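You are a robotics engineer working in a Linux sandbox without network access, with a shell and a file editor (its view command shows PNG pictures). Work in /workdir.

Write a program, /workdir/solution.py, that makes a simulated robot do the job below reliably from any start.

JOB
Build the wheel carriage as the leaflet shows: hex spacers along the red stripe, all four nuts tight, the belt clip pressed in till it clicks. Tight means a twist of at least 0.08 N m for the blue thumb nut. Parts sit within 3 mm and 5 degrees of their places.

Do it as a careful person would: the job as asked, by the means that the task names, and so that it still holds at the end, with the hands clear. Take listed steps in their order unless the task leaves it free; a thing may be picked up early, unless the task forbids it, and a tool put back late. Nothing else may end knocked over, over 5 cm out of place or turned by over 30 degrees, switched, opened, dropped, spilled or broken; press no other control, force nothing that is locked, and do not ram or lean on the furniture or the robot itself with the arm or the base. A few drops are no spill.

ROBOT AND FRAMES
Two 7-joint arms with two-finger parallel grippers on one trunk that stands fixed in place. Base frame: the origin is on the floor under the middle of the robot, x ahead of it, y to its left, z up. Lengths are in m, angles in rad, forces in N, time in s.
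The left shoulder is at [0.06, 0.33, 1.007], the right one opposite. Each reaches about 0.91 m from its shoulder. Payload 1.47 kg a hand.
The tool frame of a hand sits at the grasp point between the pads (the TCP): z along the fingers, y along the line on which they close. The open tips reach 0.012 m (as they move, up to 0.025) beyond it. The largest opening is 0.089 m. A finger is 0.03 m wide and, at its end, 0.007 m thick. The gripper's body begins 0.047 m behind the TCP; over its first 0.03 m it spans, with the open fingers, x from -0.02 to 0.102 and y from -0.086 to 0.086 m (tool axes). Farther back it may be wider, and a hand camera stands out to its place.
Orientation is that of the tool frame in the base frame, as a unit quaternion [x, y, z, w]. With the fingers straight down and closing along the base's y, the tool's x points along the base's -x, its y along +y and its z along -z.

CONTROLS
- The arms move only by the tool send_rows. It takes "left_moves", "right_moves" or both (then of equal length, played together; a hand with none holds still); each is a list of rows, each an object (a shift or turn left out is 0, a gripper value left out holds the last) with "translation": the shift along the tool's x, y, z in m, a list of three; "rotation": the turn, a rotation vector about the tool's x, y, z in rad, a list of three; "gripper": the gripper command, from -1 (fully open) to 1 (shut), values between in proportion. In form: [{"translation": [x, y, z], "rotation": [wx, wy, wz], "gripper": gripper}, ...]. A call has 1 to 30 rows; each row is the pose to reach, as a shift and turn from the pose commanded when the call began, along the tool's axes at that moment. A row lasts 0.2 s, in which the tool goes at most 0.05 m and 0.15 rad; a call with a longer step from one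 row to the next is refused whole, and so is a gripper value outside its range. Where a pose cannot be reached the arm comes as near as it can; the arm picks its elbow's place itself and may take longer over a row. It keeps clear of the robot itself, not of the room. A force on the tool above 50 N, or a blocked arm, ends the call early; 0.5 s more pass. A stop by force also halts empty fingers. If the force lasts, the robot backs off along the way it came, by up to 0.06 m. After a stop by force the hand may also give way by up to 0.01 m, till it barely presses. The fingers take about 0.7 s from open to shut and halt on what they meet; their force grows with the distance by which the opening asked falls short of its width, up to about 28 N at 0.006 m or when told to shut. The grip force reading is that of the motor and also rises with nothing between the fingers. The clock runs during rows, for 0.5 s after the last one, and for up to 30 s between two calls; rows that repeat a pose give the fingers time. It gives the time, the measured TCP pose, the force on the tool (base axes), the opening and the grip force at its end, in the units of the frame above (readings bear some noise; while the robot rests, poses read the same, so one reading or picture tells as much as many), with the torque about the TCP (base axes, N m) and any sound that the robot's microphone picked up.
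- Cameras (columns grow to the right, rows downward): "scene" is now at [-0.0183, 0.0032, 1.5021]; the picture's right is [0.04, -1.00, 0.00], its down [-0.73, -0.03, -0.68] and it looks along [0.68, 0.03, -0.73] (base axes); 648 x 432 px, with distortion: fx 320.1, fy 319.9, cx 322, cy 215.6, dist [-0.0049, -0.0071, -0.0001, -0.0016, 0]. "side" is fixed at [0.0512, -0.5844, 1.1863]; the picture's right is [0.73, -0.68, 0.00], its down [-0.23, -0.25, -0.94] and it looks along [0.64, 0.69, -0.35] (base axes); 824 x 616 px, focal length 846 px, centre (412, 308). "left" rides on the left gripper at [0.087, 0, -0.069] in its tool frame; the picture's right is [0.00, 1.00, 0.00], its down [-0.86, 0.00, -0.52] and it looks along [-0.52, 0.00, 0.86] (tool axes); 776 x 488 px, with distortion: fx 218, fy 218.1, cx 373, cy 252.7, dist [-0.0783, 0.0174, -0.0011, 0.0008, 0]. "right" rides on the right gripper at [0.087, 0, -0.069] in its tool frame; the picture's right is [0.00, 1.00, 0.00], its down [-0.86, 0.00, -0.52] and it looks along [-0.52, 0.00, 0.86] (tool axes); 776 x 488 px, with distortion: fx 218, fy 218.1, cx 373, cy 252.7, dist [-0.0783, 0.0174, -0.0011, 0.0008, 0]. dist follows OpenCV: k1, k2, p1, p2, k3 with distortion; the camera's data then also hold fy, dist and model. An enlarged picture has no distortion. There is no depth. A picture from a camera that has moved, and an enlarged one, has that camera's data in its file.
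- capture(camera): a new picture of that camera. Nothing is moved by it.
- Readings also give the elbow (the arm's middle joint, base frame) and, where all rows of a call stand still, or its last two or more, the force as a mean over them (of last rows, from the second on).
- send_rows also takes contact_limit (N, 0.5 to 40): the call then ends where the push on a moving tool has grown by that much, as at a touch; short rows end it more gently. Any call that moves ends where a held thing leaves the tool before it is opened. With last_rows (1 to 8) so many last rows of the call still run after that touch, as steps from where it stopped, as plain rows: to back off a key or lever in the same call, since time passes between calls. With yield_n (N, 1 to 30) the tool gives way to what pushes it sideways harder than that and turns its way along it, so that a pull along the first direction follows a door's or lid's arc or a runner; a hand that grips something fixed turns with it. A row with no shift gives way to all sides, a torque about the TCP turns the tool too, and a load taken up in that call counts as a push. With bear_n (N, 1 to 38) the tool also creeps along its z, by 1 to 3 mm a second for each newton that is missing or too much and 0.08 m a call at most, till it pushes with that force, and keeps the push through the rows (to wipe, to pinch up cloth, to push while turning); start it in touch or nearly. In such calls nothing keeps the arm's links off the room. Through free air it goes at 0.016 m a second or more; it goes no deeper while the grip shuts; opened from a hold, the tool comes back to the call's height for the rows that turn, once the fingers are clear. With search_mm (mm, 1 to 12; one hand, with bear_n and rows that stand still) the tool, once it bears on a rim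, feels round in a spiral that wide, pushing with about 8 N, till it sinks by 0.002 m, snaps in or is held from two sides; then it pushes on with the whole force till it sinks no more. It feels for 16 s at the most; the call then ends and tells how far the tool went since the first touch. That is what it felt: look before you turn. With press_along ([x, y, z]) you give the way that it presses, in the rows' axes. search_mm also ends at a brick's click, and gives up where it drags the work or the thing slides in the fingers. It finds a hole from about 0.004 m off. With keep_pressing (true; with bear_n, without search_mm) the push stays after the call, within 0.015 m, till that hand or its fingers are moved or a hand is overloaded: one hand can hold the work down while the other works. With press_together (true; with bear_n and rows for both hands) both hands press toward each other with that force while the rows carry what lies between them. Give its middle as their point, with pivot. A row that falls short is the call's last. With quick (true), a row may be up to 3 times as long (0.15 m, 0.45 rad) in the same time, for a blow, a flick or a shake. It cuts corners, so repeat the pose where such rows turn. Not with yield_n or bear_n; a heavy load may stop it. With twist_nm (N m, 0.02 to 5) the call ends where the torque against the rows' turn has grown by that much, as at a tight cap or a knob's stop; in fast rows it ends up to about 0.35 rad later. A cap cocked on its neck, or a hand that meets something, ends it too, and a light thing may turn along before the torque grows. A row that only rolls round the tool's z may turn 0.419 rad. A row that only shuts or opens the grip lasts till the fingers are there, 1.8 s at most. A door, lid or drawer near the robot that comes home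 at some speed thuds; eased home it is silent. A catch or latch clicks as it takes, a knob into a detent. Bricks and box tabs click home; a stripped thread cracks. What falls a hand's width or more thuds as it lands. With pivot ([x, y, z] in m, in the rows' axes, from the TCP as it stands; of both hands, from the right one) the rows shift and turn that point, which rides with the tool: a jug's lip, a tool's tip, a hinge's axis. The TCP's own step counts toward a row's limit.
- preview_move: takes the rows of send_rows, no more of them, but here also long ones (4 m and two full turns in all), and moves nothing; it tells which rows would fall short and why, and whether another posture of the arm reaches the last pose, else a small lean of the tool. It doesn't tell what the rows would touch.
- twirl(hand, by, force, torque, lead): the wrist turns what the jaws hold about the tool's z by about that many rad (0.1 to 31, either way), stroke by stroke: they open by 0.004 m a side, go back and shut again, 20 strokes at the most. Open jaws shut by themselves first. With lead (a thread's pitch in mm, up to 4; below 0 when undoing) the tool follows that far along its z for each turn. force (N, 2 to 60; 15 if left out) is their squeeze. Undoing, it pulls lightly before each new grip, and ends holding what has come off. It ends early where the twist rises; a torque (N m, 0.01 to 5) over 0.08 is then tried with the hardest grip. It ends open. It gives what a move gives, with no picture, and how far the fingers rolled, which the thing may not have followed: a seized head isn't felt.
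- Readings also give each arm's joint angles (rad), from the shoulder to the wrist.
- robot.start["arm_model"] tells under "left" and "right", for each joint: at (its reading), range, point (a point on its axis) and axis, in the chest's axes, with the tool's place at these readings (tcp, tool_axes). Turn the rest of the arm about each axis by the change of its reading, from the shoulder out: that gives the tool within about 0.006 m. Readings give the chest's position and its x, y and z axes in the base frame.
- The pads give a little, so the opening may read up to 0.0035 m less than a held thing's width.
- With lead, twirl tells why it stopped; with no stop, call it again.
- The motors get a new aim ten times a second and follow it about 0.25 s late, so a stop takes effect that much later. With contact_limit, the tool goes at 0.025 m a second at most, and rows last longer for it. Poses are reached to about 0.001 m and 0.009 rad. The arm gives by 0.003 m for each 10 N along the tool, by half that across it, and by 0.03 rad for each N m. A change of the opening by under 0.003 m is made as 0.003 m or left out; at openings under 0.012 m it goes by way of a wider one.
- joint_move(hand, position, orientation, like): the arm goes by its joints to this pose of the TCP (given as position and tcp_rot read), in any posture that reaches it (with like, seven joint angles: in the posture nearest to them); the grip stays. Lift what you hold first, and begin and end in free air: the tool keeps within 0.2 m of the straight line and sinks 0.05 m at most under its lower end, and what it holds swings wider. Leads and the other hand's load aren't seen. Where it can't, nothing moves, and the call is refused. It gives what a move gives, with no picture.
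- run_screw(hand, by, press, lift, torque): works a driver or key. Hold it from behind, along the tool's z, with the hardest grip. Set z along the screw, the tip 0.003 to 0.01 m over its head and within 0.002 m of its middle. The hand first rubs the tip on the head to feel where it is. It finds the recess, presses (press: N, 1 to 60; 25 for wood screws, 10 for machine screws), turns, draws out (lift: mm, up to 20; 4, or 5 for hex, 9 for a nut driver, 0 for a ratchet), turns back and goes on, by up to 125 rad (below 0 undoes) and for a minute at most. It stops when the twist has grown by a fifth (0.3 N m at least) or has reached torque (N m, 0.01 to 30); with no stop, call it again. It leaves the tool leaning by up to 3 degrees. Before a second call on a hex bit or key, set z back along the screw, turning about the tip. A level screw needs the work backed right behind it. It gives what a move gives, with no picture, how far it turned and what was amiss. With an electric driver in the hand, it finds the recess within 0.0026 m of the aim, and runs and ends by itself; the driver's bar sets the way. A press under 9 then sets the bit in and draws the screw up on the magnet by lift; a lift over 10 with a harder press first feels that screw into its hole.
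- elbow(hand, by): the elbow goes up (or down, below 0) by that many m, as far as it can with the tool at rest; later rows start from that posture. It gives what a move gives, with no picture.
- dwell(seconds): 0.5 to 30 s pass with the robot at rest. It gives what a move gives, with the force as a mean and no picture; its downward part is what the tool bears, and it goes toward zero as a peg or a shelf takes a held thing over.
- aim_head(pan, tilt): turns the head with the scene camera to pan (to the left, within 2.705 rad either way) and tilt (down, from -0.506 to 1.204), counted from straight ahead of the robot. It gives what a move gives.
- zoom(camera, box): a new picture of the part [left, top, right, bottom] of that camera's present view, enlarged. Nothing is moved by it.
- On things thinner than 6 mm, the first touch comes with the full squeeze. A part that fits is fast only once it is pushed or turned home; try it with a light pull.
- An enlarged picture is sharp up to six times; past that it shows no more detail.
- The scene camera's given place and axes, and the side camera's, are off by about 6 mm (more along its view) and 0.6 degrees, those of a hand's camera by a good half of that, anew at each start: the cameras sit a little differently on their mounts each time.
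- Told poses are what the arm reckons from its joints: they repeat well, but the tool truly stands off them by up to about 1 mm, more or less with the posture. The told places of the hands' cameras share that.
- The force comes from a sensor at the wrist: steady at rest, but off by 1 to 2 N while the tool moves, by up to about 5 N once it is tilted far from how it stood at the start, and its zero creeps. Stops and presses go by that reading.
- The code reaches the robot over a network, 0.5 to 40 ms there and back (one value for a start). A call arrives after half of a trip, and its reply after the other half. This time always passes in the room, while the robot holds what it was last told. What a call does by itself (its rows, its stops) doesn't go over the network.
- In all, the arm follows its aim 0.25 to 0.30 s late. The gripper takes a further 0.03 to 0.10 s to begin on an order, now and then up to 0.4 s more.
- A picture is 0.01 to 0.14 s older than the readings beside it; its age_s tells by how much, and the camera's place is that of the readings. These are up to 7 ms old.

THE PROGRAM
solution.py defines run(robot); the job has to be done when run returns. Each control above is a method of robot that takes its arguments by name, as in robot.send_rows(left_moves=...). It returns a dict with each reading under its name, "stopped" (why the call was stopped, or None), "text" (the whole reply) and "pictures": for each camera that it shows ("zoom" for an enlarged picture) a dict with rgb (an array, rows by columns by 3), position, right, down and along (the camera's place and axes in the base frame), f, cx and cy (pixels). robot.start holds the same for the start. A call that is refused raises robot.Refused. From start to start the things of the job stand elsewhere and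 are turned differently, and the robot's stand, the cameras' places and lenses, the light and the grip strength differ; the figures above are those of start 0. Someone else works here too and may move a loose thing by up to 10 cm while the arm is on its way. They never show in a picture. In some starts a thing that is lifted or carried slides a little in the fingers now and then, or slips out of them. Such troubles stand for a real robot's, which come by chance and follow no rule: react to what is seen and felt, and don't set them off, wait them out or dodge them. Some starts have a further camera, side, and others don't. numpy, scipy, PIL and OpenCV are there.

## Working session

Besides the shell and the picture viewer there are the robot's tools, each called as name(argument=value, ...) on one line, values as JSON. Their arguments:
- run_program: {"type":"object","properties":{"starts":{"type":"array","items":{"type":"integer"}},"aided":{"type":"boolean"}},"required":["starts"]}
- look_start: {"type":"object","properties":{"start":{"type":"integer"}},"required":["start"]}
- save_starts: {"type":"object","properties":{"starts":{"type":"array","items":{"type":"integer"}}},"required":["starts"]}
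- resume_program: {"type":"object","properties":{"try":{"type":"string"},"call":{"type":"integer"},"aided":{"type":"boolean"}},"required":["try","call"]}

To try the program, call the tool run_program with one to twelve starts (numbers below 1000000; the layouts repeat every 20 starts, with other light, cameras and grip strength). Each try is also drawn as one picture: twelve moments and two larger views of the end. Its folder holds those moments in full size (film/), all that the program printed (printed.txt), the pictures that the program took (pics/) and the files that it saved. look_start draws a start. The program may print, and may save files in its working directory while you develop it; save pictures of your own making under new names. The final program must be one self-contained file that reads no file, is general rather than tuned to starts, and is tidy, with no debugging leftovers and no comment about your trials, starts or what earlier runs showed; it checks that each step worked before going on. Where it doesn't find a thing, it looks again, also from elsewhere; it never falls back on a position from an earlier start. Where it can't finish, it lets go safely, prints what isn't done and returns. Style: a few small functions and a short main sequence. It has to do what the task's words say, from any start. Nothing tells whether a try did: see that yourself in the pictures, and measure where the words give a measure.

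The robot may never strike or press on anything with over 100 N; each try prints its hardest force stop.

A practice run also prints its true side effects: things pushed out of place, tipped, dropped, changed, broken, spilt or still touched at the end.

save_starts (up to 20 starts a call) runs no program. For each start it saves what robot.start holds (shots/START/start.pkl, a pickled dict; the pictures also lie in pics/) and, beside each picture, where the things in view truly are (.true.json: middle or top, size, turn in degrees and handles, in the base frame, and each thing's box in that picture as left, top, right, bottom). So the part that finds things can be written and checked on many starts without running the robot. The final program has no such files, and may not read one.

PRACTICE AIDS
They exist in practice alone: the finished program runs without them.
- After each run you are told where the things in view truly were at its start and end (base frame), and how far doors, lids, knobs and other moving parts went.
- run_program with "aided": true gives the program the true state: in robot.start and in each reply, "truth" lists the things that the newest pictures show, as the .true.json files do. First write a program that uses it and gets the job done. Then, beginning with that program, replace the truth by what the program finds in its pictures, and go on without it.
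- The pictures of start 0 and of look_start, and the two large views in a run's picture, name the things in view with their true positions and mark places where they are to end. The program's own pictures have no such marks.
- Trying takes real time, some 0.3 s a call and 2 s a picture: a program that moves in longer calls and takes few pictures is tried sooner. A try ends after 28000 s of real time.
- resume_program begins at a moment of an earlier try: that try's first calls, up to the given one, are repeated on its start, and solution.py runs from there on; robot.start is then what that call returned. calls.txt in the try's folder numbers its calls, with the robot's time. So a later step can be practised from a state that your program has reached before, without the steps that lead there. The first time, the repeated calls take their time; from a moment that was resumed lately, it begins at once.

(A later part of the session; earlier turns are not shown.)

```bash
cd /workdir; cat dev/p2_hands.py
```

```text
# ---------------------------------------------------------------- hands

TIP = 25 * MM  # how far the fingertips reach beyond the TCP at small openings
FULL_OPENING = 88.8 * MM
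WRIST = 0.247  # from the TCP back to the wrist joint
REACH = 0.715  # from the shoulder out to the wrist
ELBOW_UP = [-0.2, 0.4, 0.4, 1.8, -0.15, 1.1]
CLEAR = 75 * MM  # height over the mat at which fingertips and loads pass over the work
STROKE = 3.65  # one stroke on a nut, in rad
PUSH = 2 * MM  # how far the hand leads a nut down during a stroke
TWIST = 0.13  # N m
NUDGES = np.array([[0, 0, 0], [1, 0, 0], [-1, 0, 0], [0, 1, 0], [0, -1, 0], [2, 0, 0], [-2, 0, 0]]) * MM
TRIES = 8
GRIP_HEIGHT = {'plate': 5 * MM, 'plate askew': 5 * MM, 'clip': 10 * MM}  # of the fingertips over the part's underside
# For tipping a fallen part up: the fingers' lean, how far ahead of their middle it is gripped, its symmetry in yaw.
TIPPING = {'round on its side': (0.1, 9 * MM, np.pi), 'hex on its side': (0.1, 9 * MM, np.pi),
           'wheel on its side': (0.26, 8 * MM, np.pi), 'nut on its side': (0.26, 5 * MM, 2 * np.pi),
           'nut upside down': (0.2, 6 * MM, 0.01), 'clip on its side': (0.4, MM, 2 * np.pi),
           'clip on its end': (0.4, 2 * MM, 2 * np.pi), 'clip upside down': (0.3, 5 * MM, np.pi)}


class Setback(Exception):
    """A step that did not work."""


def expect(result, otherwise):
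    if result is None or (isinstance(result, (bool, np.bool_)) and not result):
        raise Setback(otherwise)
    return result


def attitude(yaw, tilt=0.0):
    """Tool axes with the fingers down and leaning toward yaw by tilt; they close along the turned y."""
    return Rotation.from_euler('ZY', [yaw, -tilt]).as_matrix() @ np.diag([-1.0, 1.0, -1.0])


def heading(axes):
    return np.arctan2(-axes[0, 1], axes[1, 1])


def lean(axes):
    return -np.arcsin(axes[2, 0])


def command(opening):
    return float(np.clip(1 - 2 * opening / FULL_OPENING, -1, 1))


class Hand:
    """One arm with its gripper and camera."""

    def __init__(self, robot, name):
        self.robot, self.name, self.side = robot, name, 1 if name == 'left' else -1
        self.shoulder = np.array(robot.start['chest position']) + [0.06, 0.33 * self.side, 0]
        self.floor, self.hold, self.clicked, self.mat_view, self.balked = 0.0, None, False, None, []
        self.read(robot.start)
        picture = robot.start['pictures'][name]
        self.mount = np.zeros(6)
        self.camera = self.axes.T @ (picture['position'] - self.position), self.axes.T @ camera_axes(picture)

    def read(self, reply):
        self.position = np.array(reply[self.name + '_position'])
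        self.axes = Rotation.from_quat(reply[self.name + '_tcp_rot']).as_matrix()
        self.width, self.joints = reply[self.name + '_width'], reply[self.name + '_joint angles']
        self.clicked |= any(sound in str(reply.get('heard')) for sound in ('snap', 'click'))

    def call(self, control, **arguments):
        try:
            reply = getattr(self.robot, control)(**arguments)
        except self.robot.Refused as refusal:
            raise Setback(f'the robot refused a move ({refusal})') from refusal
        self.read(reply)
        if self.hold is not None and self.width < 4 * MM:
            self.hold = None
            raise Setback('a part slipped out of the fingers')
        return reply

    def send(self, rows, **options):
        return self.call('send_rows', **{self.name + '_moves': rows}, **options)

    def bearing(self, point):
        return np.arctan2(*(point[:2] - self.shoulder[:2])[::-1])

    def outward(self, point):
        """The heading over point at which the wrist has nearly its whole turn ahead of it."""
        return self.bearing(point) + 0.1 * self.side

    def wrist(self, position, axes):
        """Roughly the last joint's angle at a pose."""
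        return (self.side * (heading(axes) - self.bearing(position)) + 0.3) % (2 * np.pi) - 3.3

    def swing(self, position, axes):
        """How far the heading turns on the way to a pose, going round the side that the wrist allows."""
        roughly = self.side * (self.wrist(position, axes) - self.joints[6]) + self.bearing(position) - self.bearing(self.position)
        return roughly + wrap(heading(axes) - heading(self.axes) - roughly)

    def move(self, position, axes=None, opening=None, step=0.04, touch=None):
        """Goes in a straight line, easing in and out; with touch (N) it may end at a contact. Gives if it arrived."""
        swing, goal = (0, self.axes) if axes is None else (self.swing(position, axes), axes)
        shift = self.axes.T @ (position - self.position)
        turn = Rotation.from_matrix(self.axes.T @ goal).as_rotvec()
        count = int(1.6 * max(np.linalg.norm(shift) / step, max(np.linalg.norm(turn), abs(swing)) / 0.14)) + 2
        if count > 28:
            halfway = attitude(heading(self.axes) + swing / 2, (lean(self.axes) + lean(goal)) / 2)
            return (self.move((position + self.position) / 2, None if axes is None else halfway, opening, step, touch)
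                    and self.move(position, axes, opening, step, touch))
        shares = np.sin(np.pi / 2 * np.minimum(np.arange(1, count + 3) / count, 1)) ** 2
        grip = {} if opening is None else dict(gripper=command(opening))
        rows = [dict(translation=(shift * share).tolist(), rotation=(turn * share).tolist(), **grip) for share in shares]
        self.send(rows, **(dict(contact_limit=touch) if touch else {}))
        arrived = np.linalg.norm(self.position - position) < 4 * MM
        return arrived if touch else expect(arrived, 'the arm did not get to its place')

    def roll(self, angle, push=0.0, opening=None, step=0.41, **options):
        """Sets the opening, shifts by push along the fingers and rolls about them; gives if it was stopped."""
        count = int(abs(angle) / step) + 1
        rows = [dict(translation=[0, 0, push], rotation=[0, 0, angle * i / count]) for i in range(count + 1)]
        return bool(self.send(([] if opening is None else [dict(gripper=command(opening))]) + rows, **options)['stopped'])

    def raise_elbow(self, position, axes):
        """Goes to a pose in free air in the posture that keeps the elbow up, away from the room."""
        self.call('joint_move', hand=self.name, position=position.tolist(),
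                  orientation=Rotation.from_matrix(axes).as_quat().tolist(), like=[*ELBOW_UP, self.wrist(position, axes)])
        expect(np.linalg.norm(self.position - position) < 0.01, 'the arm did not get to its place')

    def grip(self, opening):
        self.send([dict(gripper=command(opening))])

    def over(self, point):
        """The TCP's place at passing height over point."""
        return np.r_[point[:2], self.floor + CLEAR + TIP]

    def rise(self):
        if self.over(self.position)[2] > self.position[2] + 2 * MM:
            self.move(self.over(self.position), step=0.015)

    def release(self):
        """Opens a little and rises."""
        self.hold = None
        self.grip(self.width + 7 * MM)
        self.rise()

    def look(self, point, zoom):
        """An enlarged picture around point; the tool's pose is taken anew from the camera's."""
        (offset, turn), lens = self.camera, self.robot.start['pictures'][self.name]
        right, down, along = (self.axes @ turn).T
        told = dict(lens, position=self.position + self.axes @ offset, right=right, down=down, along=along)
        size = np.array(lens['rgb'].shape[1::-1])
        corner = np.clip(View(told, self.mount).project(point) - size / zoom / 2, 0, size - size / zoom)
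        reply = self.robot.zoom(camera=self.name, box=[*corner.tolist(), *(corner + size / zoom).tolist()])
        picture = reply['pictures']['zoom']
        self.axes = Rotation.from_matrix(camera_axes(picture) @ turn.T).as_matrix()
        self.position = picture['position'] - self.axes @ offset
        return View(picture, self.mount)

    def approach(self, point, yaw, period=None):
        """The most upright axes, turned to yaw as far as the wrist lets, that bring the tips over point; or None."""
        short = self.side * (self.outward(point) - yaw)
        if period:
            yaw += self.side * period * np.ceil((short - 0.05) / period)
        else:
            yaw += self.side * max(short, 0)
        for tilt in sorted(np.arange(-25, 26) * 0.02, key=abs):
            wrist = point + CLEAR * UP - (WRIST + TIP) * attitude(yaw, tilt)[:, 2]
            if np.linalg.norm(wrist - self.shoulder) < REACH:
                return attitude(yaw, tilt)

    def take_hold(self, pose):
        """Notes that a part at pose now rides with the tool."""
        self.hold = self.axes.T @ (pose[:3] - self.position), self.axes.T @ spin(pose[3])

    def held_pose(self):
        offset, turn = self.hold
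        return np.r_[self.position + self.axes @ offset, heading(self.axes @ turn)]

    def carry(self, pose, step=0.015, touch=None):
        """Brings the held part to pose."""
        offset, turn = self.hold
        axes = spin(pose[3]) @ turn.T
        return self.move(pose[:3] - axes @ offset, axes, step=step, touch=touch)
```

```bash
cd /workdir; cat dev/p3_bench.py
```

```text
# ---------------------------------------------------------------- the bench

def calibrate(hand, marks):
    """Finds how the camera sits on the hand, and the mat's height, by viewing the same parts from several sides."""
    kinds, poses = [kind for kind, _ in marks], np.array([pose for _, pose in marks])
    middle, tops, sightings = np.median(poses[:, :3], 0), np.array([HEIGHT[kind] for kind in kinds]), []
    first = np.r_[hand.mount, middle[2], poses[:, :2].ravel()]
    doubt = np.r_[[0.01] * 3, [5 * MM] * 3, 10 * MM, [20 * MM] * (2 * len(poses))]

    def misses(values):
        spots = values[7:].reshape(-1, 2)
        seen = [View(picture, values[:6]).on_level(pixels, values[6] + tops[which, None])[:, :2] - spots[which]
                for picture, which, pixels in sightings]
        return np.r_[np.concatenate(seen).ravel() / (0.2 * MM), (values - first) / doubt]

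    values = first
    for yaw, tilt, height in ((0.1, 0, 0.18), (0.1, 0, 0.08), (0.8, 0, 0.1), (1.6, 0, 0.1), (1.6, 0.35, 0.1),
                              (0.1, 0.4, 0.08), (0.1, -0.2, 0.12)):
        hand.move(middle + height * UP, attitude(hand.side * yaw, tilt))
        view = hand.look(middle, 1.4 + 9 * height)
        found = [locate(view, kind, pose, 15 * MM, 0.4) for kind, pose in zip(kinds, poses)]
        which = [i for i, pose in enumerate(found) if pose is not None]
        if which:
            sightings.append((view.picture, which, view.project(np.array([found[i][:3] + tops[i] * UP for i in which]))))
            values = least_squares(misses, values, loss='soft_l1', x_scale=doubt).x
            hand.mount, poses[:, 2], poses[:, :2] = values[:6], values[6], values[7:].reshape(-1, 2)
    hand.floor = values[6]
    return len(sightings) >= 5 and np.median(abs(misses(values))) < 2


class Bench:
    """The two hands and what they know about the mat and the base."""

    def __init__(self, robot):
        self.left, self.right = self.hands = [Hand(robot, name) for name in ('left', 'right')]
        self.robot, self.covered, self.upset = robot, False, False
        self.mat = self.base = self.active = None

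    def use(self, hand):
        """Makes room for hand."""
        if self.active not in (None, hand):
            self.park(self.active)
        self.active = hand
        return hand

    def hover(self, hand, offset, axes):
        """Goes to a place high over the hand's side of the mat; wide turns are made only there."""
        position = self.mat + np.array(offset) * [1, hand.side, 1]
        if np.linalg.norm(hand.position - position) < 2 * MM and np.allclose(hand.axes, axes, atol=0.02):
            return
        with suppress(Setback):
            hand.rise()
            if abs(hand.swing(position, axes)) > 1.6:
                hand.move(position)
            hand.move(position, axes, FULL_OPENING)
        if abs(hand.joints[2] - ELBOW_UP[2]) > 0.3 or np.linalg.norm(hand.position - position) > 0.01:
            hand.raise_elbow(position, axes)

    def park(self, hand, yaw=0.1):
        self.hover(hand, [-0.14, 0.25, 0.22], attitude(yaw * hand.side))

    def look_down(self, hand, point, zoom):
        """A picture of point from high over the mat."""
        self.hover(self.use(hand), [-0.06, 0.16, 0.22], attitude(0.0, 0.26))
        return hand.look(point, zoom)

    def overview(self, hand):
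        hand.mat_view = self.look_down(hand, self.mat + [0, 0.12 * hand.side, 0], 2)
        return hand.mat_view

    def survey(self, hand, kind):
        """The upright parts of that kind on the hand's side of the mat."""
        middle = np.r_[self.mat[:2] + [0, 0.12 * hand.side], hand.floor + PLATE_STAND * (kind == 'plate'), 0]
        return upright_parts(self.overview(hand), kind, middle, np.array([0.16, 0.2]), 16)

    def clearing(self, hand):
        """A pose on the barest mat within the hand's easy reach."""
        cell = 2 * MM
        corner = np.r_[self.mat[:2] + [-0.15, 0.2 * hand.side - 0.1], hand.floor]
        room = cv2.distanceTransform(np.uint8(is_green(hand.mat_view.plan(corner, (120, 101), cell))), cv2.DIST_L2, 5)
        window = room[30:91, 35:66]
        point = corner + np.r_[np.array(np.unravel_index(window.argmax(), window.shape)) + [30, 35], 0] * cell
        return np.r_[point, hand.outward(point)]

    def on(self, spot, height):
        """The pose at that spot of the base, that high over the mat."""
        return np.r_[place(spot + height * UP, self.base), self.base[3]]

    def on_base(self, pose, margin=0.0):
        return (abs(spin(-self.base[3]) @ (pose[:3] - self.base[:3]))[:2] < BASE_HALF + margin).all()

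    def off_posts(self, points):
        """How far points are from the nearest post."""
        return np.linalg.norm(points[..., None, :2] - place(POSTS, self.base)[:, :2], axis=-1).min(-1)
```

```bash
cd /workdir; cat dev/p4_job.py; cat dev/dbg.py; cat dev/full.py; cat dev/cont.py; cat dev/res.sh; cat dev/step.sh dev/sh.sh dev/sub.py
```

```text
# ---------------------------------------------------------------- finding parts

def close_up(hand, kind, pose):
    return hand.look(pose[:3] + HEIGHT[kind] * UP, 3.2 if kind == 'plate' else 6)


def see(hand, kind, pose, span, least=0.5):
    return locate(close_up(hand, kind, pose), kind, pose, span, least)


def suspects(view, kind, middle, span):
    """Scores and poses of the things within span of middle that may be a part of that kind, in any rest."""
    found = [(1.0, pose) for pose in upright_parts(view, kind, middle, span, 6)]
    for overlap, _, pose in match([view], kind, middle, span, 6) if kind != 'plate' else []:
        if overlap > 0.5 and all(locate(view, other, pose, 5 * MM) is None for other in UPRIGHT if other not in (kind, 'plate')):
            found.append((overlap, pose))
    return found


def strays(bench, hand, kind):
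    """The places of loose parts of that kind that lie on the carriage."""
    level = POST_TOP if kind == 'plate' else SEAT['plate'] + HEIGHT['plate'] if bench.covered else HEIGHT['base']
    hand.move(bench.on(CENTRE, CLEAR + TIP)[:3] + [0.045, 0, 0], attitude(0.0), FULL_OPENING)
    found = suspects(hand.look(bench.on(CENTRE, level)[:3], 2.5), kind, bench.on(CENTRE, level), 0.05)
    return [pose for _, pose in sorted(found, key=lambda item: -item[0])
            if bench.on_base(pose, 5 * MM) and (kind == 'plate' or bench.off_posts(pose) > 9 * MM)]


def comb(bench, hand, kind):
    """Scores and poses of all that may be such a part on the hand's side of the table, viewed patch by patch."""
    found = []
    for x in np.arange(-0.16, 0.17, 0.08):
        for y in np.arange(0, 0.33, 0.08):
            middle = np.r_[bench.mat[:2] + [x, y * hand.side], hand.floor, 0]
            found += suspects(bench.look_down(hand, middle[:3], 6), kind, middle, 0.043)
    return [(score, hand, pose) for score, pose in found if not bench.on_base(pose)]


def sightings(bench, kind):
    """Yields a hand and a place for each thing that may be a loose part of that kind, the likeliest first."""
    hands = bench.hands if kind in ('round', 'hex', 'plate') else bench.hands[::-1]
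    if bench.upset:
        yield from [(bench.active, pose) for pose in strays(bench, bench.active, kind)]
    for hand in hands * 2:
        poses = [pose for pose in bench.survey(hand, kind) if not bench.on_base(pose)]
        for pose in sorted(poses, key=lambda pose: np.linalg.norm(pose[:2] - bench.base[:2])):
            if kind != 'plate':
                pose = locate(bench.look_down(hand, pose[:3], 6), kind, pose, 4 * MM)
            if pose is not None:
                yield hand, pose
    if kind != 'plate':
        found = sorted([item for hand in hands[::-1] for item in comb(bench, hand, kind)], key=lambda item: -item[0])
        yield from [item[1:] for item in found[:6]]


def examine(bench, hand, kind, guess):
    """Goes over a sighting; gives the rest and pose of the part there, or None."""
    axes = hand.approach(guess[:3], guess[3], SYMMETRY[kind]) if kind in SYMMETRY else None
    axes = hand.approach(guess[:3], hand.outward(guess)) if axes is None else axes
    if axes is None:
        return None
    hand.move(hand.over(grip_point(kind, guess, axes)), axes, WIDTH[kind] + 10 * MM)
    views = [close_up(hand, kind, guess)]
    if kind == 'plate':
        return examine_plate(views[0], guess)
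    if guess[2] < hand.floor + MAT:
        on_mat = colour(views[0], place(ring(WIDTH[kind] / MM / 2 + 8, 0, 24), guess)) == 'green'
        guess = np.r_[guess[:2], hand.floor - MAT * (not on_mat), guess[3]]
    for shift in (None, [-0.02, 0.1 * hand.side, 0]):
        if shift:
            hand.move(hand.position + shift)
            views.append(close_up(hand, kind, guess))
        pose = locate(views[-1], kind, guess, 12 * MM, UPRIGHT[kind])
        if pose is not None:
            return kind, pose
    overlap, rest, pose = match(views, kind, guess, 15 * MM)[0]
    note('match', (rest, round(overlap, 2)), pose)
    return (rest, pose) if overlap > 0.55 else None


def examine_plate(view, guess):
    """The rest and pose of the top plate near guess, or None."""
    pose, share = fit(view, 'plate', search(view, 'plate', guess, 10 * MM, turns_of('plate'))[0], [0, 1, 2, 3])
    if share > 0.2:
        return ('plate', pose) if share > UPRIGHT['plate'] else ('plate askew', pose)


# ---------------------------------------------------------------- taking parts

def crowding(bench, view, rest, pose, yaw):
    """How far the fingers' footprints beside a part are from being bare mat, clear of the posts."""
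    x, y = np.mgrid[-17:18:2, 0:19:2].reshape(2, -1) * MM
    y = np.r_[y + WIDTH[rest] / 2, -y - WIDTH[rest] / 2]
    points = place(np.c_[np.r_[x, x], y, 0 * y], np.r_[pose[:3], yaw])
    pixels = view.project(points)
    hull = cv2.convexHull(view.project(place(prism(disc(WIDTH[rest] / 2 + MM), 0, HEIGHT[rest]), pose)).astype(np.float32))
    beside = [cv2.pointPolygonTest(hull, pixel.tolist(), False) < 0 for pixel in pixels]
    covered = beside & ~is_green(sample(cv2.blur(view.rgb, (5, 5)), pixels[None])[0])
    return np.mean(covered) + 3 * np.mean(bench.off_posts(points) < 13 * MM)


def roomy_axes(bench, hand, rest, pose):
    """Tool axes for gripping a part, turned so that the fingers have room beside it."""
    period = SYMMETRY.get(rest, np.pi / 2 if rest in FALLEN else np.pi / 12)
    first = pose[3] if rest in SYMMETRY or rest in FALLEN else hand.outward(pose)
    first = heading(expect(hand.approach(pose[:3], first, period), 'a part is out of reach'))
    view, options = hand.look(pose[:3], 4), []
    for turn in np.arange(0, np.pi - 0.01, period):
        yaw = first + hand.side * turn
        axes, balks = hand.approach(pose[:3], yaw, 2 * np.pi), sum(abs(wrap(yaw - old, np.pi)) < 0.4 for old in hand.balked)
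        if axes is not None:
            options.append((crowding(bench, view, rest, pose, yaw) + 0.03 * turn + 0.3 * balks, axes))
    return min(options, key=lambda option: option[0])[1]


def grip_point(rest, pose, axes):
    """Where the TCP goes so that the pads' lower ends meet the part."""
    sine = np.sin(lean(axes))
    low = GRIP_HEIGHT.get(rest, 1.2 * MM) + 13 * MM * abs(sine)
    return pose[:3] + low * UP - np.clip(40 * sine, -8, 8) * MM * axes[:, 0] * [1, 1, 0] - TIP * axes[:, 2]


def pinch(hand, rest, pose, axes, point):
    """Lowers the open fingers round a part and shuts them."""
    hand.balked.append(heading(axes))
    hand.move(hand.over(point), axes, WIDTH[rest] + 10 * MM)
    expect(hand.move(point, axes, step=6 * MM, touch=3), f'the fingers met something beside the {rest}')
    hand.grip(0)
    expect(6 * MM < hand.width < WIDTH[rest] + 3 * MM, f'the grip missed the {rest}')
    hand.take_hold(pose)


def take(bench, hand, kind, pose):
    """Grips an upright part, measures how it sits in the fingers and lifts it."""
    axes = roomy_axes(bench, hand, kind, pose)
    pinch(hand, kind, pose, axes, grip_point(kind, pose, axes))
    expect(hand.width > WIDTH[kind] - 2.5 * MM, f'the {kind} sits askew in the fingers')
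    pose = expect(see(hand, kind, pose, 4 * MM, 0.25), f'the {kind} shifted in the grip')
    hand.take_hold(np.r_[pose[:3], wrap(pose[3], np.pi) if kind in ('clip', 'plate') else heading(axes)])
    hand.balked.clear()
    hand.rise()


def set_down(bench, hand):
    """Puts the held part on bare mat, its top toward the robot if it lies; gives its pose there."""
    hand.rise()
    goal = bench.clearing(hand)
    if abs(lean(hand.axes)) > 0.15:
        goal[3] = hand.held_pose()[3]
    hand.carry(goal + [0, 0, CLEAR, 0])
    hand.carry(goal - [0, 0, 3 * MM, 0], 6 * MM, touch=3)
    hand.release()
    return goal


def set_aside(bench, hand, rest, pose):
    """Moves a part, however it lies, to bare mat; gives its pose there."""
    axes = roomy_axes(bench, hand, rest, pose)
    pinch(hand, rest, pose, axes, grip_point(rest, pose, axes))
    hand.balked.clear()
    return set_down(bench, hand)


def tip_up(hand, rest, pose):
    """Turns a fallen part by a quarter: gripped leaning one way, it is set down leaning far the other way."""
    tilt, ahead, _ = TIPPING[rest]
    axes, middle = attitude(pose[3], tilt), pose + [0, 0, HEIGHT[rest] / 2, 0]
    tips = place(np.array([-ahead, 0, 0.5 * MM + 13 * MM * np.sin(tilt)]), pose)
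    pinch(hand, rest, middle, axes, tips - TIP * axes[:, 2])
    hand.rise()
    axes = attitude(pose[3] + np.pi, -1.05)
    point = np.r_[(pose[:3] - axes @ hand.hold[0])[:2], pose[2] + 8 * MM - TIP * axes[2, 2]]
    hand.move(point + CLEAR * UP, axes)
    hand.move(point, step=6 * MM, touch=3)
    hand.release()
    return pose


def fetch(bench, kind):
    """Finds a loose part of that kind, stands it on the mat if need be and lifts it; gives the hand that holds it."""
    for hand, guess in sightings(bench, kind):
        found = examine(bench, bench.use(hand), kind, guess)
        if found:
            break
    else:
        raise Setback(f'no {kind} is to be seen')
    for moved in range(10):
        rest, pose = found
        if rest == kind and (kind == 'plate' or abs(pose[2] - hand.floor) < MM):
            take(bench, hand, kind, pose)
            return hand
        turn = wrap(pose[3] - hand.outward(pose), TIPPING[rest][2]) if moved and rest in TIPPING else np.pi
        if abs(turn) < 0.5:
            guess = tip_up(hand, rest, np.r_[pose[:3], hand.outward(pose) + turn])
        else:
            guess = set_aside(bench, hand, rest, pose)
        found = expect(examine(bench, hand, kind, guess), f'the {kind} has gone')
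    raise Setback(f'the {kind} would not stand')


# ---------------------------------------------------------------- the base

def see_base(bench, hand, guess, span=8 * MM):
    """The base's pose by its posts, or by the top plate once that is on; None if it isn't within span of guess."""
    kind, lift = ('plate', np.array([0, 0, SEAT['plate'], 0])) if bench.covered else ('posts', 0)
    zoom, limit = (3.3, 8) if span < 0.02 else (2, 44)
    view = hand.look(guess[:3] + 45 * MM * UP, zoom)
    start = search(view, kind, guess + lift, span, np.radians(np.arange(-limit, limit + 1, 2)))[0]
    pose, share = fit(view, kind, start, [0, 1, 2, 3])
    if share > 0.35 and abs(pose[2] - start[2]) < 3 * MM:
        return pose - lift


def find_base(bench):
    """The base's pose from high over the mat, wherever it now stands."""
    for hand in bench.hands:
        view = bench.overview(hand)
        if bench.base is None:
            pose = find_stripe(view, np.r_[bench.mat[:2], hand.floor], np.array([0.16, 0.3]))
        else:
            pose = see_base(bench, hand, bench.base, 0.11)
        if pose is not None:
            return pose
    raise Setback('the base is not to be seen')


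def bring_base(bench):
    """Takes the base by its near posts to the near side of the mat, where both hands reach it upright."""
    base = find_base(bench)
    hand, handle = bench.active, np.array([-20, 0, 30 if bench.base is None else 46]) * MM
    goal = np.r_[bench.mat[:2] + [-0.085, 0], hand.floor, 0]
    axes = expect(hand.approach(place(handle, base), base[3]), 'the base is out of reach')
    hand.move(hand.over(place(handle, base) - TIP * axes[:, 2]) + 10 * MM * UP, axes)
    base = expect(see_base(bench, hand, base, 10 * MM), 'the base has gone')
    if np.linalg.norm(base[:2] - goal[:2]) > 0.02 or abs(base[3]) > 0.15:
        expect(hand.move(place(handle, base) - TIP * axes[:, 2], axes, step=6 * MM, touch=3), 'the fingers met the base')
        hand.grip(0)
        expect(hand.width > WIDTH['base'] - 3 * MM, 'the grip missed the base')
        hand.take_hold(base)
        try:
            hand.carry(base + [0, 0, 4 * MM, 0])
            hand.carry(goal + [0, 0, 4 * MM, 0])
            hand.carry(goal - [0, 0, MM, 0], 2 * MM, touch=3)
        finally:
            hand.hold = None
            hand.grip(FULL_OPENING)
        hand.rise()
        base = expect(see_base(bench, hand, goal, 15 * MM), 'the base did not come along')
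    bench.base = base


def check_base(bench):
    """Measures the base anew from above, and fetches it back if it has been moved."""
    hand = bench.active
    hand.move(hand.over(bench.base), attitude(bench.base[3]), FULL_OPENING)
    base = see_base(bench, hand, bench.base)
    if base is None:
        bring_base(bench)
        hand = bench.active
        hand.move(hand.over(bench.base), attitude(bench.base[3]))
    else:
        bench.base = base
    return hand


# ---------------------------------------------------------------- fitting parts

def line_up(bench, hand, kind, spot):
    """Holds the part over its spot on the base, measuring both afresh."""
    hand.carry(bench.on(spot, CLEAR))
    view, held = close_up(hand, kind, hand.held_pose()), hand.held_pose()
    pose = expect(locate(view, kind, held, 3 * MM, 0.25), f'the {kind} slid in the fingers')
    note('drift', kind, pose - held)
    expect(np.linalg.norm(pose[:3] - held[:3]) < 1.2 * MM, f'the {kind} slid in the fingers')
    hand.take_hold(pose if kind in ('clip', 'plate') else np.r_[pose[:3], held[3]])
    bench.base = expect(see_base(bench, hand, bench.base), 'the base has gone')


def is_seated(bench, hand, kind, spot, seat):
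    pose = see(hand, kind, bench.on(spot, seat), 3 * MM, 0.45)
    note('seated', kind, None if pose is None else pose - bench.on(spot, seat))
    return pose is not None and np.linalg.norm((pose - bench.on(spot, seat))[:3]) < 2.5 * MM


def stroke(hand, angle, **options):
    """Turns a nut down with the fingers shut, or winds back (angle below 0) with them open; gives if it was stopped."""
    return hand.roll(angle, np.sign(angle) * PUSH, 0 if angle > 0 else WIDTH['nut'] + 6 * MM, **options)


def put_on(bench, kind, spot, seat):
    """Fetches a part and lowers it onto its spot on the base."""
    if bench.upset and is_seated(bench, check_base(bench), kind, spot, seat):
        return
    hand = fetch(bench, kind)
    mouth = SEAT['plate'] + HEIGHT['plate'] + SOCKET if kind == 'clip' else POST_TOP
    for nudge in NUDGES:
        line_up(bench, hand, kind, spot)
        hand.carry(bench.on(spot + nudge, mouth + 3 * MM))
        note('aim', kind, hand.held_pose() - bench.on(spot + nudge, mouth + 3 * MM))
        hand.carry(bench.on(spot + nudge, seat - 0.5 * MM), 4 * MM, touch=4)
        note('end', kind, hand.held_pose() - bench.on(spot + nudge, seat))
        if hand.held_pose()[2] - bench.base[2] < min(seat + 4 * MM, mouth - MM):
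            break
    else:
        raise Setback(f'the {kind} would not go on')
    hand.hold = None
    if kind == 'nut':
        stroke(hand, -hand.side * STROKE)
        stroke(hand, hand.side * STROKE)
    hand.release()
    expect(is_seated(bench, hand, kind, spot, seat), f'the {kind} is not in its place')


def put_plate_on(bench):
    put_on(bench, 'plate', CENTRE, SEAT['plate'])
    bench.covered = True


def steady(bench, hand):
    """Grips the top plate at the hand's end, leaning out of the other hand's way."""
    axes = attitude(bench.base[3] - hand.side * np.pi / 2, 0.65)
    point = bench.on(np.array([0, 44 * MM * hand.side, 0]), 29 * MM)[:3] - 21 * MM * axes[:, 2]
    hand.move(point - 0.08 * axes[:, 2], axes, 0.08)
    expect(hand.move(point, axes, step=0.01, touch=3), 'the fingers met something beside the top plate')
    hand.grip(0)
    expect(abs(hand.width - 58 * MM) < 3 * MM, 'the grip missed the top plate')


def see_nut(bench, hand, spot, height):
    """The pose, with its height, of the nut on that post."""
    guess = bench.on(spot, height)
    view = close_up(hand, 'nut', guess)
    pose = fit(view, 'nut', expect(locate(view, 'nut', guess, 8 * MM, 0.25), 'a nut is not on its post'), [0, 1, 2])[0]
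    note('nut', 'nut', pose - bench.on(spot, 0))
    return pose


def tighten(bench, hand, spot):
    """Runs a nut down stroke by stroke till the twist rises, then proves that twist with a fresh grip."""
    opening, inward = WIDTH['nut'] + 6 * MM, attitude(bench.base[3] - hand.side * np.pi / 2)
    hand.move(bench.on(spot, CLEAR + TIP)[:3], inward, opening)
    point = np.r_[see_nut(bench, hand, spot, SEAT['nut'])[:2], bench.base[2] + 47.5 * MM + TIP]
    expect(hand.move(point, inward, step=0.01, touch=3), 'the fingers met something beside a nut')
    hand.roll(-STROKE / 2 + 0.6 * hand.side)
    start = heading(hand.axes)
    for _ in range(16):
        stopped = stroke(hand, STROKE, twist_nm=TWIST)
        hand.roll(-(wrap(start - heading(hand.axes) - STROKE / 2) + STROKE / 2), 0 if stopped else -PUSH, opening)
        if stopped:
            break
    proved = hand.roll(0.6, 0, 0, step=0.1, twist_nm=TWIST)
    hand.release()
    hand.roll(-hand.swing(hand.position, inward))
    expect(proved and see_nut(bench, hand, spot, 42 * MM)[2] - bench.base[2] < 43.5 * MM, 'a nut is not tight')


def tighten_pair(bench, turner, holder):
    """One hand tightens the two nuts at its end while the other holds the carriage."""
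    check_base(bench)
    for hand in (bench.active, turner, holder):
        bench.park(hand, -np.pi / 2)
    bench.active = turner
    try:
        steady(bench, holder)
        for spot in POSTS[POSTS[:, 1] * turner.side > 0]:
            tighten(bench, turner, spot)
    finally:
        turner.release()
        bench.park(turner, -np.pi / 2)
        holder.grip(0.08)
        holder.move(holder.position - 0.06 * holder.axes[:, 2])
        bench.park(holder, -np.pi / 2)


def fit_clip(bench):
    """Sets the clip into its socket and presses it home with the shut fingertips."""
    put_on(bench, 'clip', CENTRE, SEAT['clip'])
    hand = bench.active
    hand.move(bench.on(CENTRE, CLEAR + TIP)[:3], attitude(bench.base[3]), 0)
    for force in (25, 38, 40):
        if not hand.clicked:
            hand.move(bench.on(CENTRE, 25 * MM + TIP)[:3], step=5 * MM, touch=force)
    hand.rise()
    if not hand.clicked:
        set_aside(bench, hand, 'clip', bench.on(CENTRE, SEAT['clip']))
        raise Setback('the clip did not click')


# ---------------------------------------------------------------- the job

def get_ready(bench):
    """Brings the hands in front without sweeping the room, finds the mat and calibrates the hand cameras."""
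    cameras, robot = ('scene', 'left', 'right'), bench.robot
    for hand in bench.hands:
        for x in (hand.position[0], hand.shoulder[0] + 0.36):
            with suppress(Setback):
                hand.move(np.array([x, 0.22 * hand.side, hand.shoulder[2] + 0.01]), opening=FULL_OPENING)
    bench.mat = find_mat([View(robot.start['pictures'][name]) for name in cameras])
    if bench.mat is None or bench.upset:
        robot.aim_head(pan=0.0, tilt=0.8)
        views = [View(robot.capture(camera=name)['pictures'][name]) for name in cameras]
        bench.mat = expect(find_mat(views), 'the mat is not to be seen')
    for hand in bench.hands:
        hand.floor = bench.mat[2]
        hand.raise_elbow(bench.mat + [-0.14, 0.25 * hand.side, 0.22], attitude(0.1 * hand.side))
    for hand, kinds in ((bench.right, ('wheel', 'nut')), (bench.left, ('round', 'hex'))):
        marks = [(kind, pose) for kind in kinds for pose in bench.survey(hand, kind)]
        expect(len(marks) > 2 and calibrate(hand, marks), 'a hand camera could not be calibrated')


def withdraw(bench):
    for hand in (bench.active, *bench.hands):
        bench.park(hand)


def let_go(bench):
    """Frees the hands; a part that one still holds is set down on the mat."""
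    for hand in bench.hands:
        with suppress(Setback):
            if hand.hold is not None:
                set_down(bench, hand)
        with suppress(Setback):
            hand.release()


def attempt(bench, step, *arguments):
    """Does a step, beginning it anew after a setback; gives the last setback if it never worked."""
    bench.upset = False
    for _ in range(TRIES):
        try:
            return step(bench, *arguments)
        except Setback as setback:
            reason, bench.upset = setback, True
            note('SETBACK', step.__name__, reason)
            let_go(bench)
    return reason


def steps(bench):
    """The leaflet's steps: name, function and arguments."""
    return [('getting ready', get_ready), ('placing the base', bring_base),
            *[(f'fitting a {NAMES[kind]}', put_on, kind, post, seat) for seat, kinds in STACK for kind, post in zip(kinds, POSTS)],
            ('fitting the top plate', put_plate_on),
            *[('starting a nut', put_on, 'nut', post, SEAT['nut']) for post in POSTS],
            ('tightening the left nuts', tighten_pair, bench.left, bench.right),
            ('tightening the right nuts', tighten_pair, bench.right, bench.left),
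            ('pressing the clip in', fit_clip), ('drawing the hands back', withdraw)]


def run(robot):
    bench = Bench(robot)
    to_do = steps(bench)
    while to_do:
        setback = attempt(bench, *to_do[0][1:])
        if setback:
            print(f'Stopped because {setback}. Not done: ' + ', '.join(name for name, *_ in to_do) + '.')
            return
        to_do.pop(0)
    print('The wheel carriage is built.')


# ---- dev only
import time as _time, traceback as _tb
np.set_printoptions(precision=4, suppress=True, linewidth=220)
_T0 = _time.time()
def log(*a):
    with open('log.txt', 'a') as f: print(*a, file=f)
def mm(p): return np.round(np.array(p) * ([1e3] * 3 + [57.296])[:len(p)], 2).tolist()
class Spy:
    def __init__(s, robot, n=0):
        s.robot, s.n, s.start, s.Refused = robot, n, robot.start, robot.Refused
        s.truth = robot.start.get('truth')
    def __getattr__(s, name):
        def call(**k):
            s.n += 1
            try: r = getattr(s.robot, name)(**k)
            except Exception as e:
                log(s.n, name, 'REFUSED', e); raise
            if r.get('truth'): s.truth = r['truth']
            h = k.get('hand') or k.get('camera') or ('left' if 'left_moves' in k else 'right')
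            o = {a: b for a, b in k.items() if not a.endswith('_moves') and a not in ('hand', 'box', 'camera')}
            if h + '_position' in r:
                rows = k.get(h + '_moves', [])
                e = Rotation.from_matrix(Rotation.from_quat(r[h + '_tcp_rot']).as_matrix() @ np.diag([-1., 1, -1])).as_euler('ZYX', degrees=True)
                extra = {a: b for a, b in r.items() if a not in s.start and a not in ('truth', 'left_moves') and 'mean' not in a and 'allow' not in a}
                log(s.n, name, h, len(rows), o or '', 'p', mm(r[h + '_position']), 'e', np.round(e, 1).tolist(), 'F', r[h + '_contact_force'], 'T', r[h + '_torque'], 'w %.1f' % (1e3 * r[h + '_width']), r[h + '_grip_force'], 'el', np.round(r[h + '_elbow'], 2).tolist(), 'q7', r[h + '_joint angles'][6], 't', r['time_s'], 'real %d' % (_time.time() - _T0), (r['stopped'] or '')[:75], {a: b for a, b in extra.items() if not a.startswith('stopped')} or '')
            else: log(s.n, name, h, o or '')
            s.last = r
            return r
        return call
_fit = fit
VERB = [False]
def fit(view, kind, pose, free):
    p, q = _fit(view, kind, pose, free)
    if view.f > 500 and VERB[0]: log('    fit', kind, mm(p), 'share %.2f' % q)
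    return p, q
def state(b): log('STATE', repr([b.mat.tolist(), b.base.tolist(), [(h.mount.tolist(), float(h.floor), h.hold and [x.tolist() for x in h.hold]) for h in b.hands], b.covered, _STEP[0]]))
def restore(robot, S):
    robot = Spy(robot)
    pics = {}
    for n in ('left', 'right'):
        pics[n] = robot.capture(camera=n)['pictures'][n]
    robot.start = dict(robot.start); robot.start.update(robot.dwell(seconds=0.5)); robot.start['pictures'] = pics
    b = Bench(robot); b.mat, b.base = np.array(S[0]), np.array(S[1])
    for h, (m, f, hold) in zip(b.hands, S[2]): h.mount, h.floor, h.hold = np.array(m), f, hold and tuple(map(np.array, hold))
    b.active = min(b.hands, key=lambda h: abs(h.position[1]))
    if len(S) > 3: b.covered = S[3]; _STEP[0] = S[4]
    VERB[0] = True; _B.append(b)
    return robot, b
_B = []; _STEP = [0]
def note(tag, kind, x):
    log('  NOTE', tag, kind, mm(x) if isinstance(x, np.ndarray) else x)
    if tag == 'SETBACK':
        print(tag, _STEP[0], x)
        if _B[0].active: _B[0].robot.capture(camera=_B[0].active.name)
        _B[0].robot.capture(camera='scene')
_attempt = attempt
def attempt(bench, step, *a):
    if not _B: _B.append(bench)
    log('==', _STEP[0], step.__name__, a[:1] if a and isinstance(a[0], str) else '')
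    if bench.base is not None: state(bench)
    VERB[0] = step is not get_ready
    r = _attempt(bench, step, *a); _STEP[0] += 1
    return r
_run = run
def guard(f):
    def run(robot):
        try: f(robot)
        except Exception:
            log(_tb.format_exc()); print(_tb.format_exc()[-500:])
    return run
def truths(robot, *words):
    log('TRUTH', [(t['name'][-12:], mm(t['centre']), t.get('yaw'), t.get('tilt')) for t in robot.truth or [] if any(w in t['name'] for w in words)])
@guard
def run(robot):
    _run(Spy(robot))
@guard
def run(robot):
    robot, b = restore(robot, S)
    for s in steps(b)[_STEP[0]:]:
        r = attempt(b, *s[1:])
        if r: return print('GAVE UP', s[0], r)
    print('done')
# usage: res.sh exp run call  -> builds solution.py with S = last STATE logged at or before call
cd /workdir; sh dev/mk.sh $1; python3 - <<P >> solution.py
S=None
for l in open('runs/$2/log.txt'):
    w=l.split()
    if w and w[0].isdigit() and int(w[0])>$3: break
    if l.startswith('STATE'): S=l[6:]
print('\nS =',S)
P
# usage: step.sh run step   (log of one step, compact)
awk -v s=$2 '$1=="=="{p=($2==s)} p' /workdir/runs/$1/log.txt | grep -v "STATE\|capture" | sed -e 's/send_rows //; s/ T \[[^]]*\]//; s/ el .* t / t /; s/, / /g; s/ real [0-9]*//; s/stopped in row \([0-9]*\) ([a-z ]*):/STOP\1/; s/the force on the tool changed.*/F/; s/the torque grew.*/T/; s/contact_limit/cl/' | cut -c1-${3:-135}
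# usage: sh.sh run from to
awk -v a=$2 -v b=$3 '$1 ~ /^[0-9]+$/ {n=$1} n>=a && n<=b && $1!="STATE"' /workdir/runs/$1/log.txt | sed -e 's/send_rows //; s/ T \[[^]]*\]//; s/ real [0-9]*//; s/stopped in row \([0-9]*\) ([a-z ]*):/STOP\1/; s/the force on the tool changed.*/F/; s/the torque grew.*/T/; s/contact_limit/cl/; s/, / /g' | cut -c1-${4:-190}
def sub(f,*pairs):
    s=open(f).read()
    for a,b in zip(pairs[::2],pairs[1::2]):
        assert a in s,a
        s=s.replace(a,b)
    open(f,'w').write(s)
```

```bash
cd /workdir; cat dev/e12.py; ls runs; for r in runs/021*; do echo $r; grep "NOTE end" $r/log.txt | awk '{print $3, $6}' | tr '\n' ' '; echo; grep -c . $r/log.txt; grep SETBACK $r/log.txt; done
```

```text
def wiggle(hand, kind):
    down = (hand.axes.T @ -UP).tolist()
    t = np.arange(1, 25) / 24
    r = 1.1 * MM * np.sin(2 * np.pi * 3 * t); a = np.pi * t
    rows = [dict(translation=(hand.axes.T @ [x, y, 0]).tolist(), rotation=(hand.axes.T @ [0, 0, w]).tolist())
            for x, y, w in zip(r * np.cos(a), r * np.sin(a), 0.02 * np.sin(2 * np.pi * 2 * t) * (kind == 'plate'))]
    return hand.send(rows, bear_n=3, press_along=down)
def spiral(hand, kind):
    return hand.send([{}] * 3, bear_n=4, search_mm=3, press_along=(hand.axes.T @ -UP).tolist())
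@guard
def run(robot):
    robot = Spy(robot); b = Bench(robot); _B.append(b)
    attempt(b, get_ready); attempt(b, bring_base)
    for kind, spot, seat in (('hex', POSTS[0], 8 * MM), ('plate', CENTRE, 8 * MM)):
        hand, out = None, []
        for i, off in enumerate([(0.6, 0), (0.6, 0), (0, -0.7), (0, -0.7), (-0.6, 0.5), (-0.6, 0.5), (1.6, 0), (1.6, 0), (-1, -1.6), (-1, -1.6)]):
            try:
                if hand is None or hand.hold is None: hand = fetch(b, kind)
                f = (wiggle, spiral)[i % 2]; off = np.r_[off, 0] * MM
                line_up(b, hand, kind, spot)
                hand.carry(b.on(spot + off, POST_TOP + 3 * MM))
                hs = []
                for k in range(4):
                    goal = hand.held_pose() * [1, 1, 0, 1] + [0, 0, hand.floor + 30 * MM, 0]
                    if hand.held_pose()[2] - hand.floor > 34 * MM: hand.carry(goal, 4 * MM, touch=4)
                    hs.append(round((hand.held_pose()[2] - hand.floor) / MM))
                    if hs[-1] < 34 or k == 3: break
                    t0 = robot.last['time_s']; r = f(hand, kind); log('   TEXT', r['text'][r['text'].find('head pan') + 30:].replace('\n', ' ; ')[:300])
                    hs.append('%s%d(%ds)' % (f.__name__[0], (hand.held_pose()[2] - hand.floor) / MM, r['time_s'] - t0))
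                out.append(' '.join(map(str, hs))); hand.rise()
            except Setback as e:
                out.append(str(e)); let_go(b)
        print(kind, ' | '.join(out)); let_go(b)
002_start0
003_start0
004_start0
005_start0
005_start10
005_start5
006_start1
006_start11
006_start12
006_start2
006_start3
006_start4
006_start6
006_start7
006_start8
006_start9
007_start1
008_start1
008_start4
009_start4
009_start9
010_start1
011_start1
011_start2
012_start1
013_start1
014_start1
015_start1
016_start1
017_start0
018_start1
019_start3
019_start4
019_start5
019_start6
020_start10
020_start7
020_start8
020_start9
021_start13
021_start14
021_start15
021_start16
022_start13
022_start14
022_start15
runs/021_start13
hex -0.26, hex 31.01, hex -0.14, round 0.29, round 0.09, wheel 0.13, wheel -0.36, wheel 0.15, wheel -0.27, hex 11.52, hex 24.15, hex 10.45, hex -0.09, hex 10.38, hex 22.95, hex -0.27, round 0.14, round 22.06, round 0.02, plate -0.43, nut 0.81, nut 1.26, nut 1.13, nut 1.04, 
748
  NOTE SETBACK tighten_pair the arm did not get to its place
  NOTE SETBACK tighten_pair the arm did not get to its place
  NOTE SETBACK tighten_pair the arm did not get to its place
  NOTE SETBACK tighten_pair the arm did not get to its place
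  NOTE SETBACK tighten_pair the arm did not get to its place
  NOTE SETBACK tighten_pair the arm did not get to its place
  NOTE SETBACK tighten_pair the arm did not get to its place
  NOTE SETBACK tighten_pair the arm did not get to its place
runs/021_start14
hex 30.62, hex 42.58, hex 30.57, hex -0.16, hex -0.34, round -0.31, round 0.41, wheel -0.22, wheel -0.55, wheel 0.2, wheel 0.22, hex -0.36, hex -0.25, round -0.08, round -0.15, plate -0.58, nut 3.67, nut 4.46, nut 2.59, nut 3.64, nut 6.85, nut 7.27, nut 7.06, nut 6.67, nut 7.22, nut 6.34, nut 7.35, 
1388
  NOTE SETBACK put_on the nut is not in its place
  NOTE SETBACK put_on the grip missed the nut upside down
  NOTE SETBACK put_on the nut is not in its place
  NOTE SETBACK put_on the grip missed the nut upside down
  NOTE SETBACK put_on the grip missed the nut upside down
  NOTE SETBACK put_on the grip missed the nut upside down
  NOTE SETBACK put_on the fingers met something beside the nut on its side
  NOTE SETBACK put_on the fingers met something beside the nut on its side
  NOTE SETBACK put_on the nut would not go on
  NOTE SETBACK put_on the nut would not stand
runs/021_start15
hex -0.03, hex -0.41, round 42.76, round 42.72, round 0.08, round 0.32, wheel -0.04, wheel -0.11, wheel -0.07, wheel 0.06, hex 11.1, hex 23.57, hex 24.35, hex 11.16, hex 23.77, hex 24.45, hex 24.33, hex 11.27, hex 23.48, hex 0.26, hex -0.28, round -0.08, round -0.15, plate 2.24, 
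964
  NOTE SETBACK put_on the hex would not go on
  NOTE SETBACK put_on the grip missed the hex
  NOTE SETBACK put_plate_on the plate is not in its place
  NOTE SETBACK put_plate_on the arm did not get to its place
  NOTE SETBACK put_plate_on the grip missed the plate askew
  NOTE SETBACK put_plate_on a part is out of reach
  NOTE SETBACK put_plate_on the grip missed the plate askew
  NOTE SETBACK put_plate_on the grip missed the plate askew
  NOTE SETBACK put_plate_on no plate is to be seen
  NOTE SETBACK put_plate_on no plate is to be seen
runs/021_start16
hex -0.51, hex -0.05, round -0.3, round -0.04, wheel -0.07, wheel 0.32, wheel 0.28, wheel -0.7, hex -0.5, hex 10.67, hex -0.36, round -0.76, round -0.32, plate 2.09, nut 0.73, nut 0.41, nut 0.54, nut 1.05, 
835
  NOTE SETBACK put_plate_on the plate slid in the fingers
  NOTE SETBACK put_plate_on the plate slid in the fingers
  NOTE SETBACK put_plate_on the plate slid in the fingers
  NOTE SETBACK put_plate_on the plate is not in its place
  NOTE SETBACK tighten_pair the arm did not get to its place
  NOTE SETBACK tighten_pair the arm did not get to its place
  NOTE SETBACK tighten_pair the arm did not get to its place
  NOTE SETBACK tighten_pair the arm did not get to its place
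  NOTE SETBACK tighten_pair the arm did not get to its place
  NOTE SETBACK tighten_pair the arm did not get to its place
  NOTE SETBACK tighten_pair the arm did not get to its place
  NOTE SETBACK tighten_pair the arm did not get to its place
```

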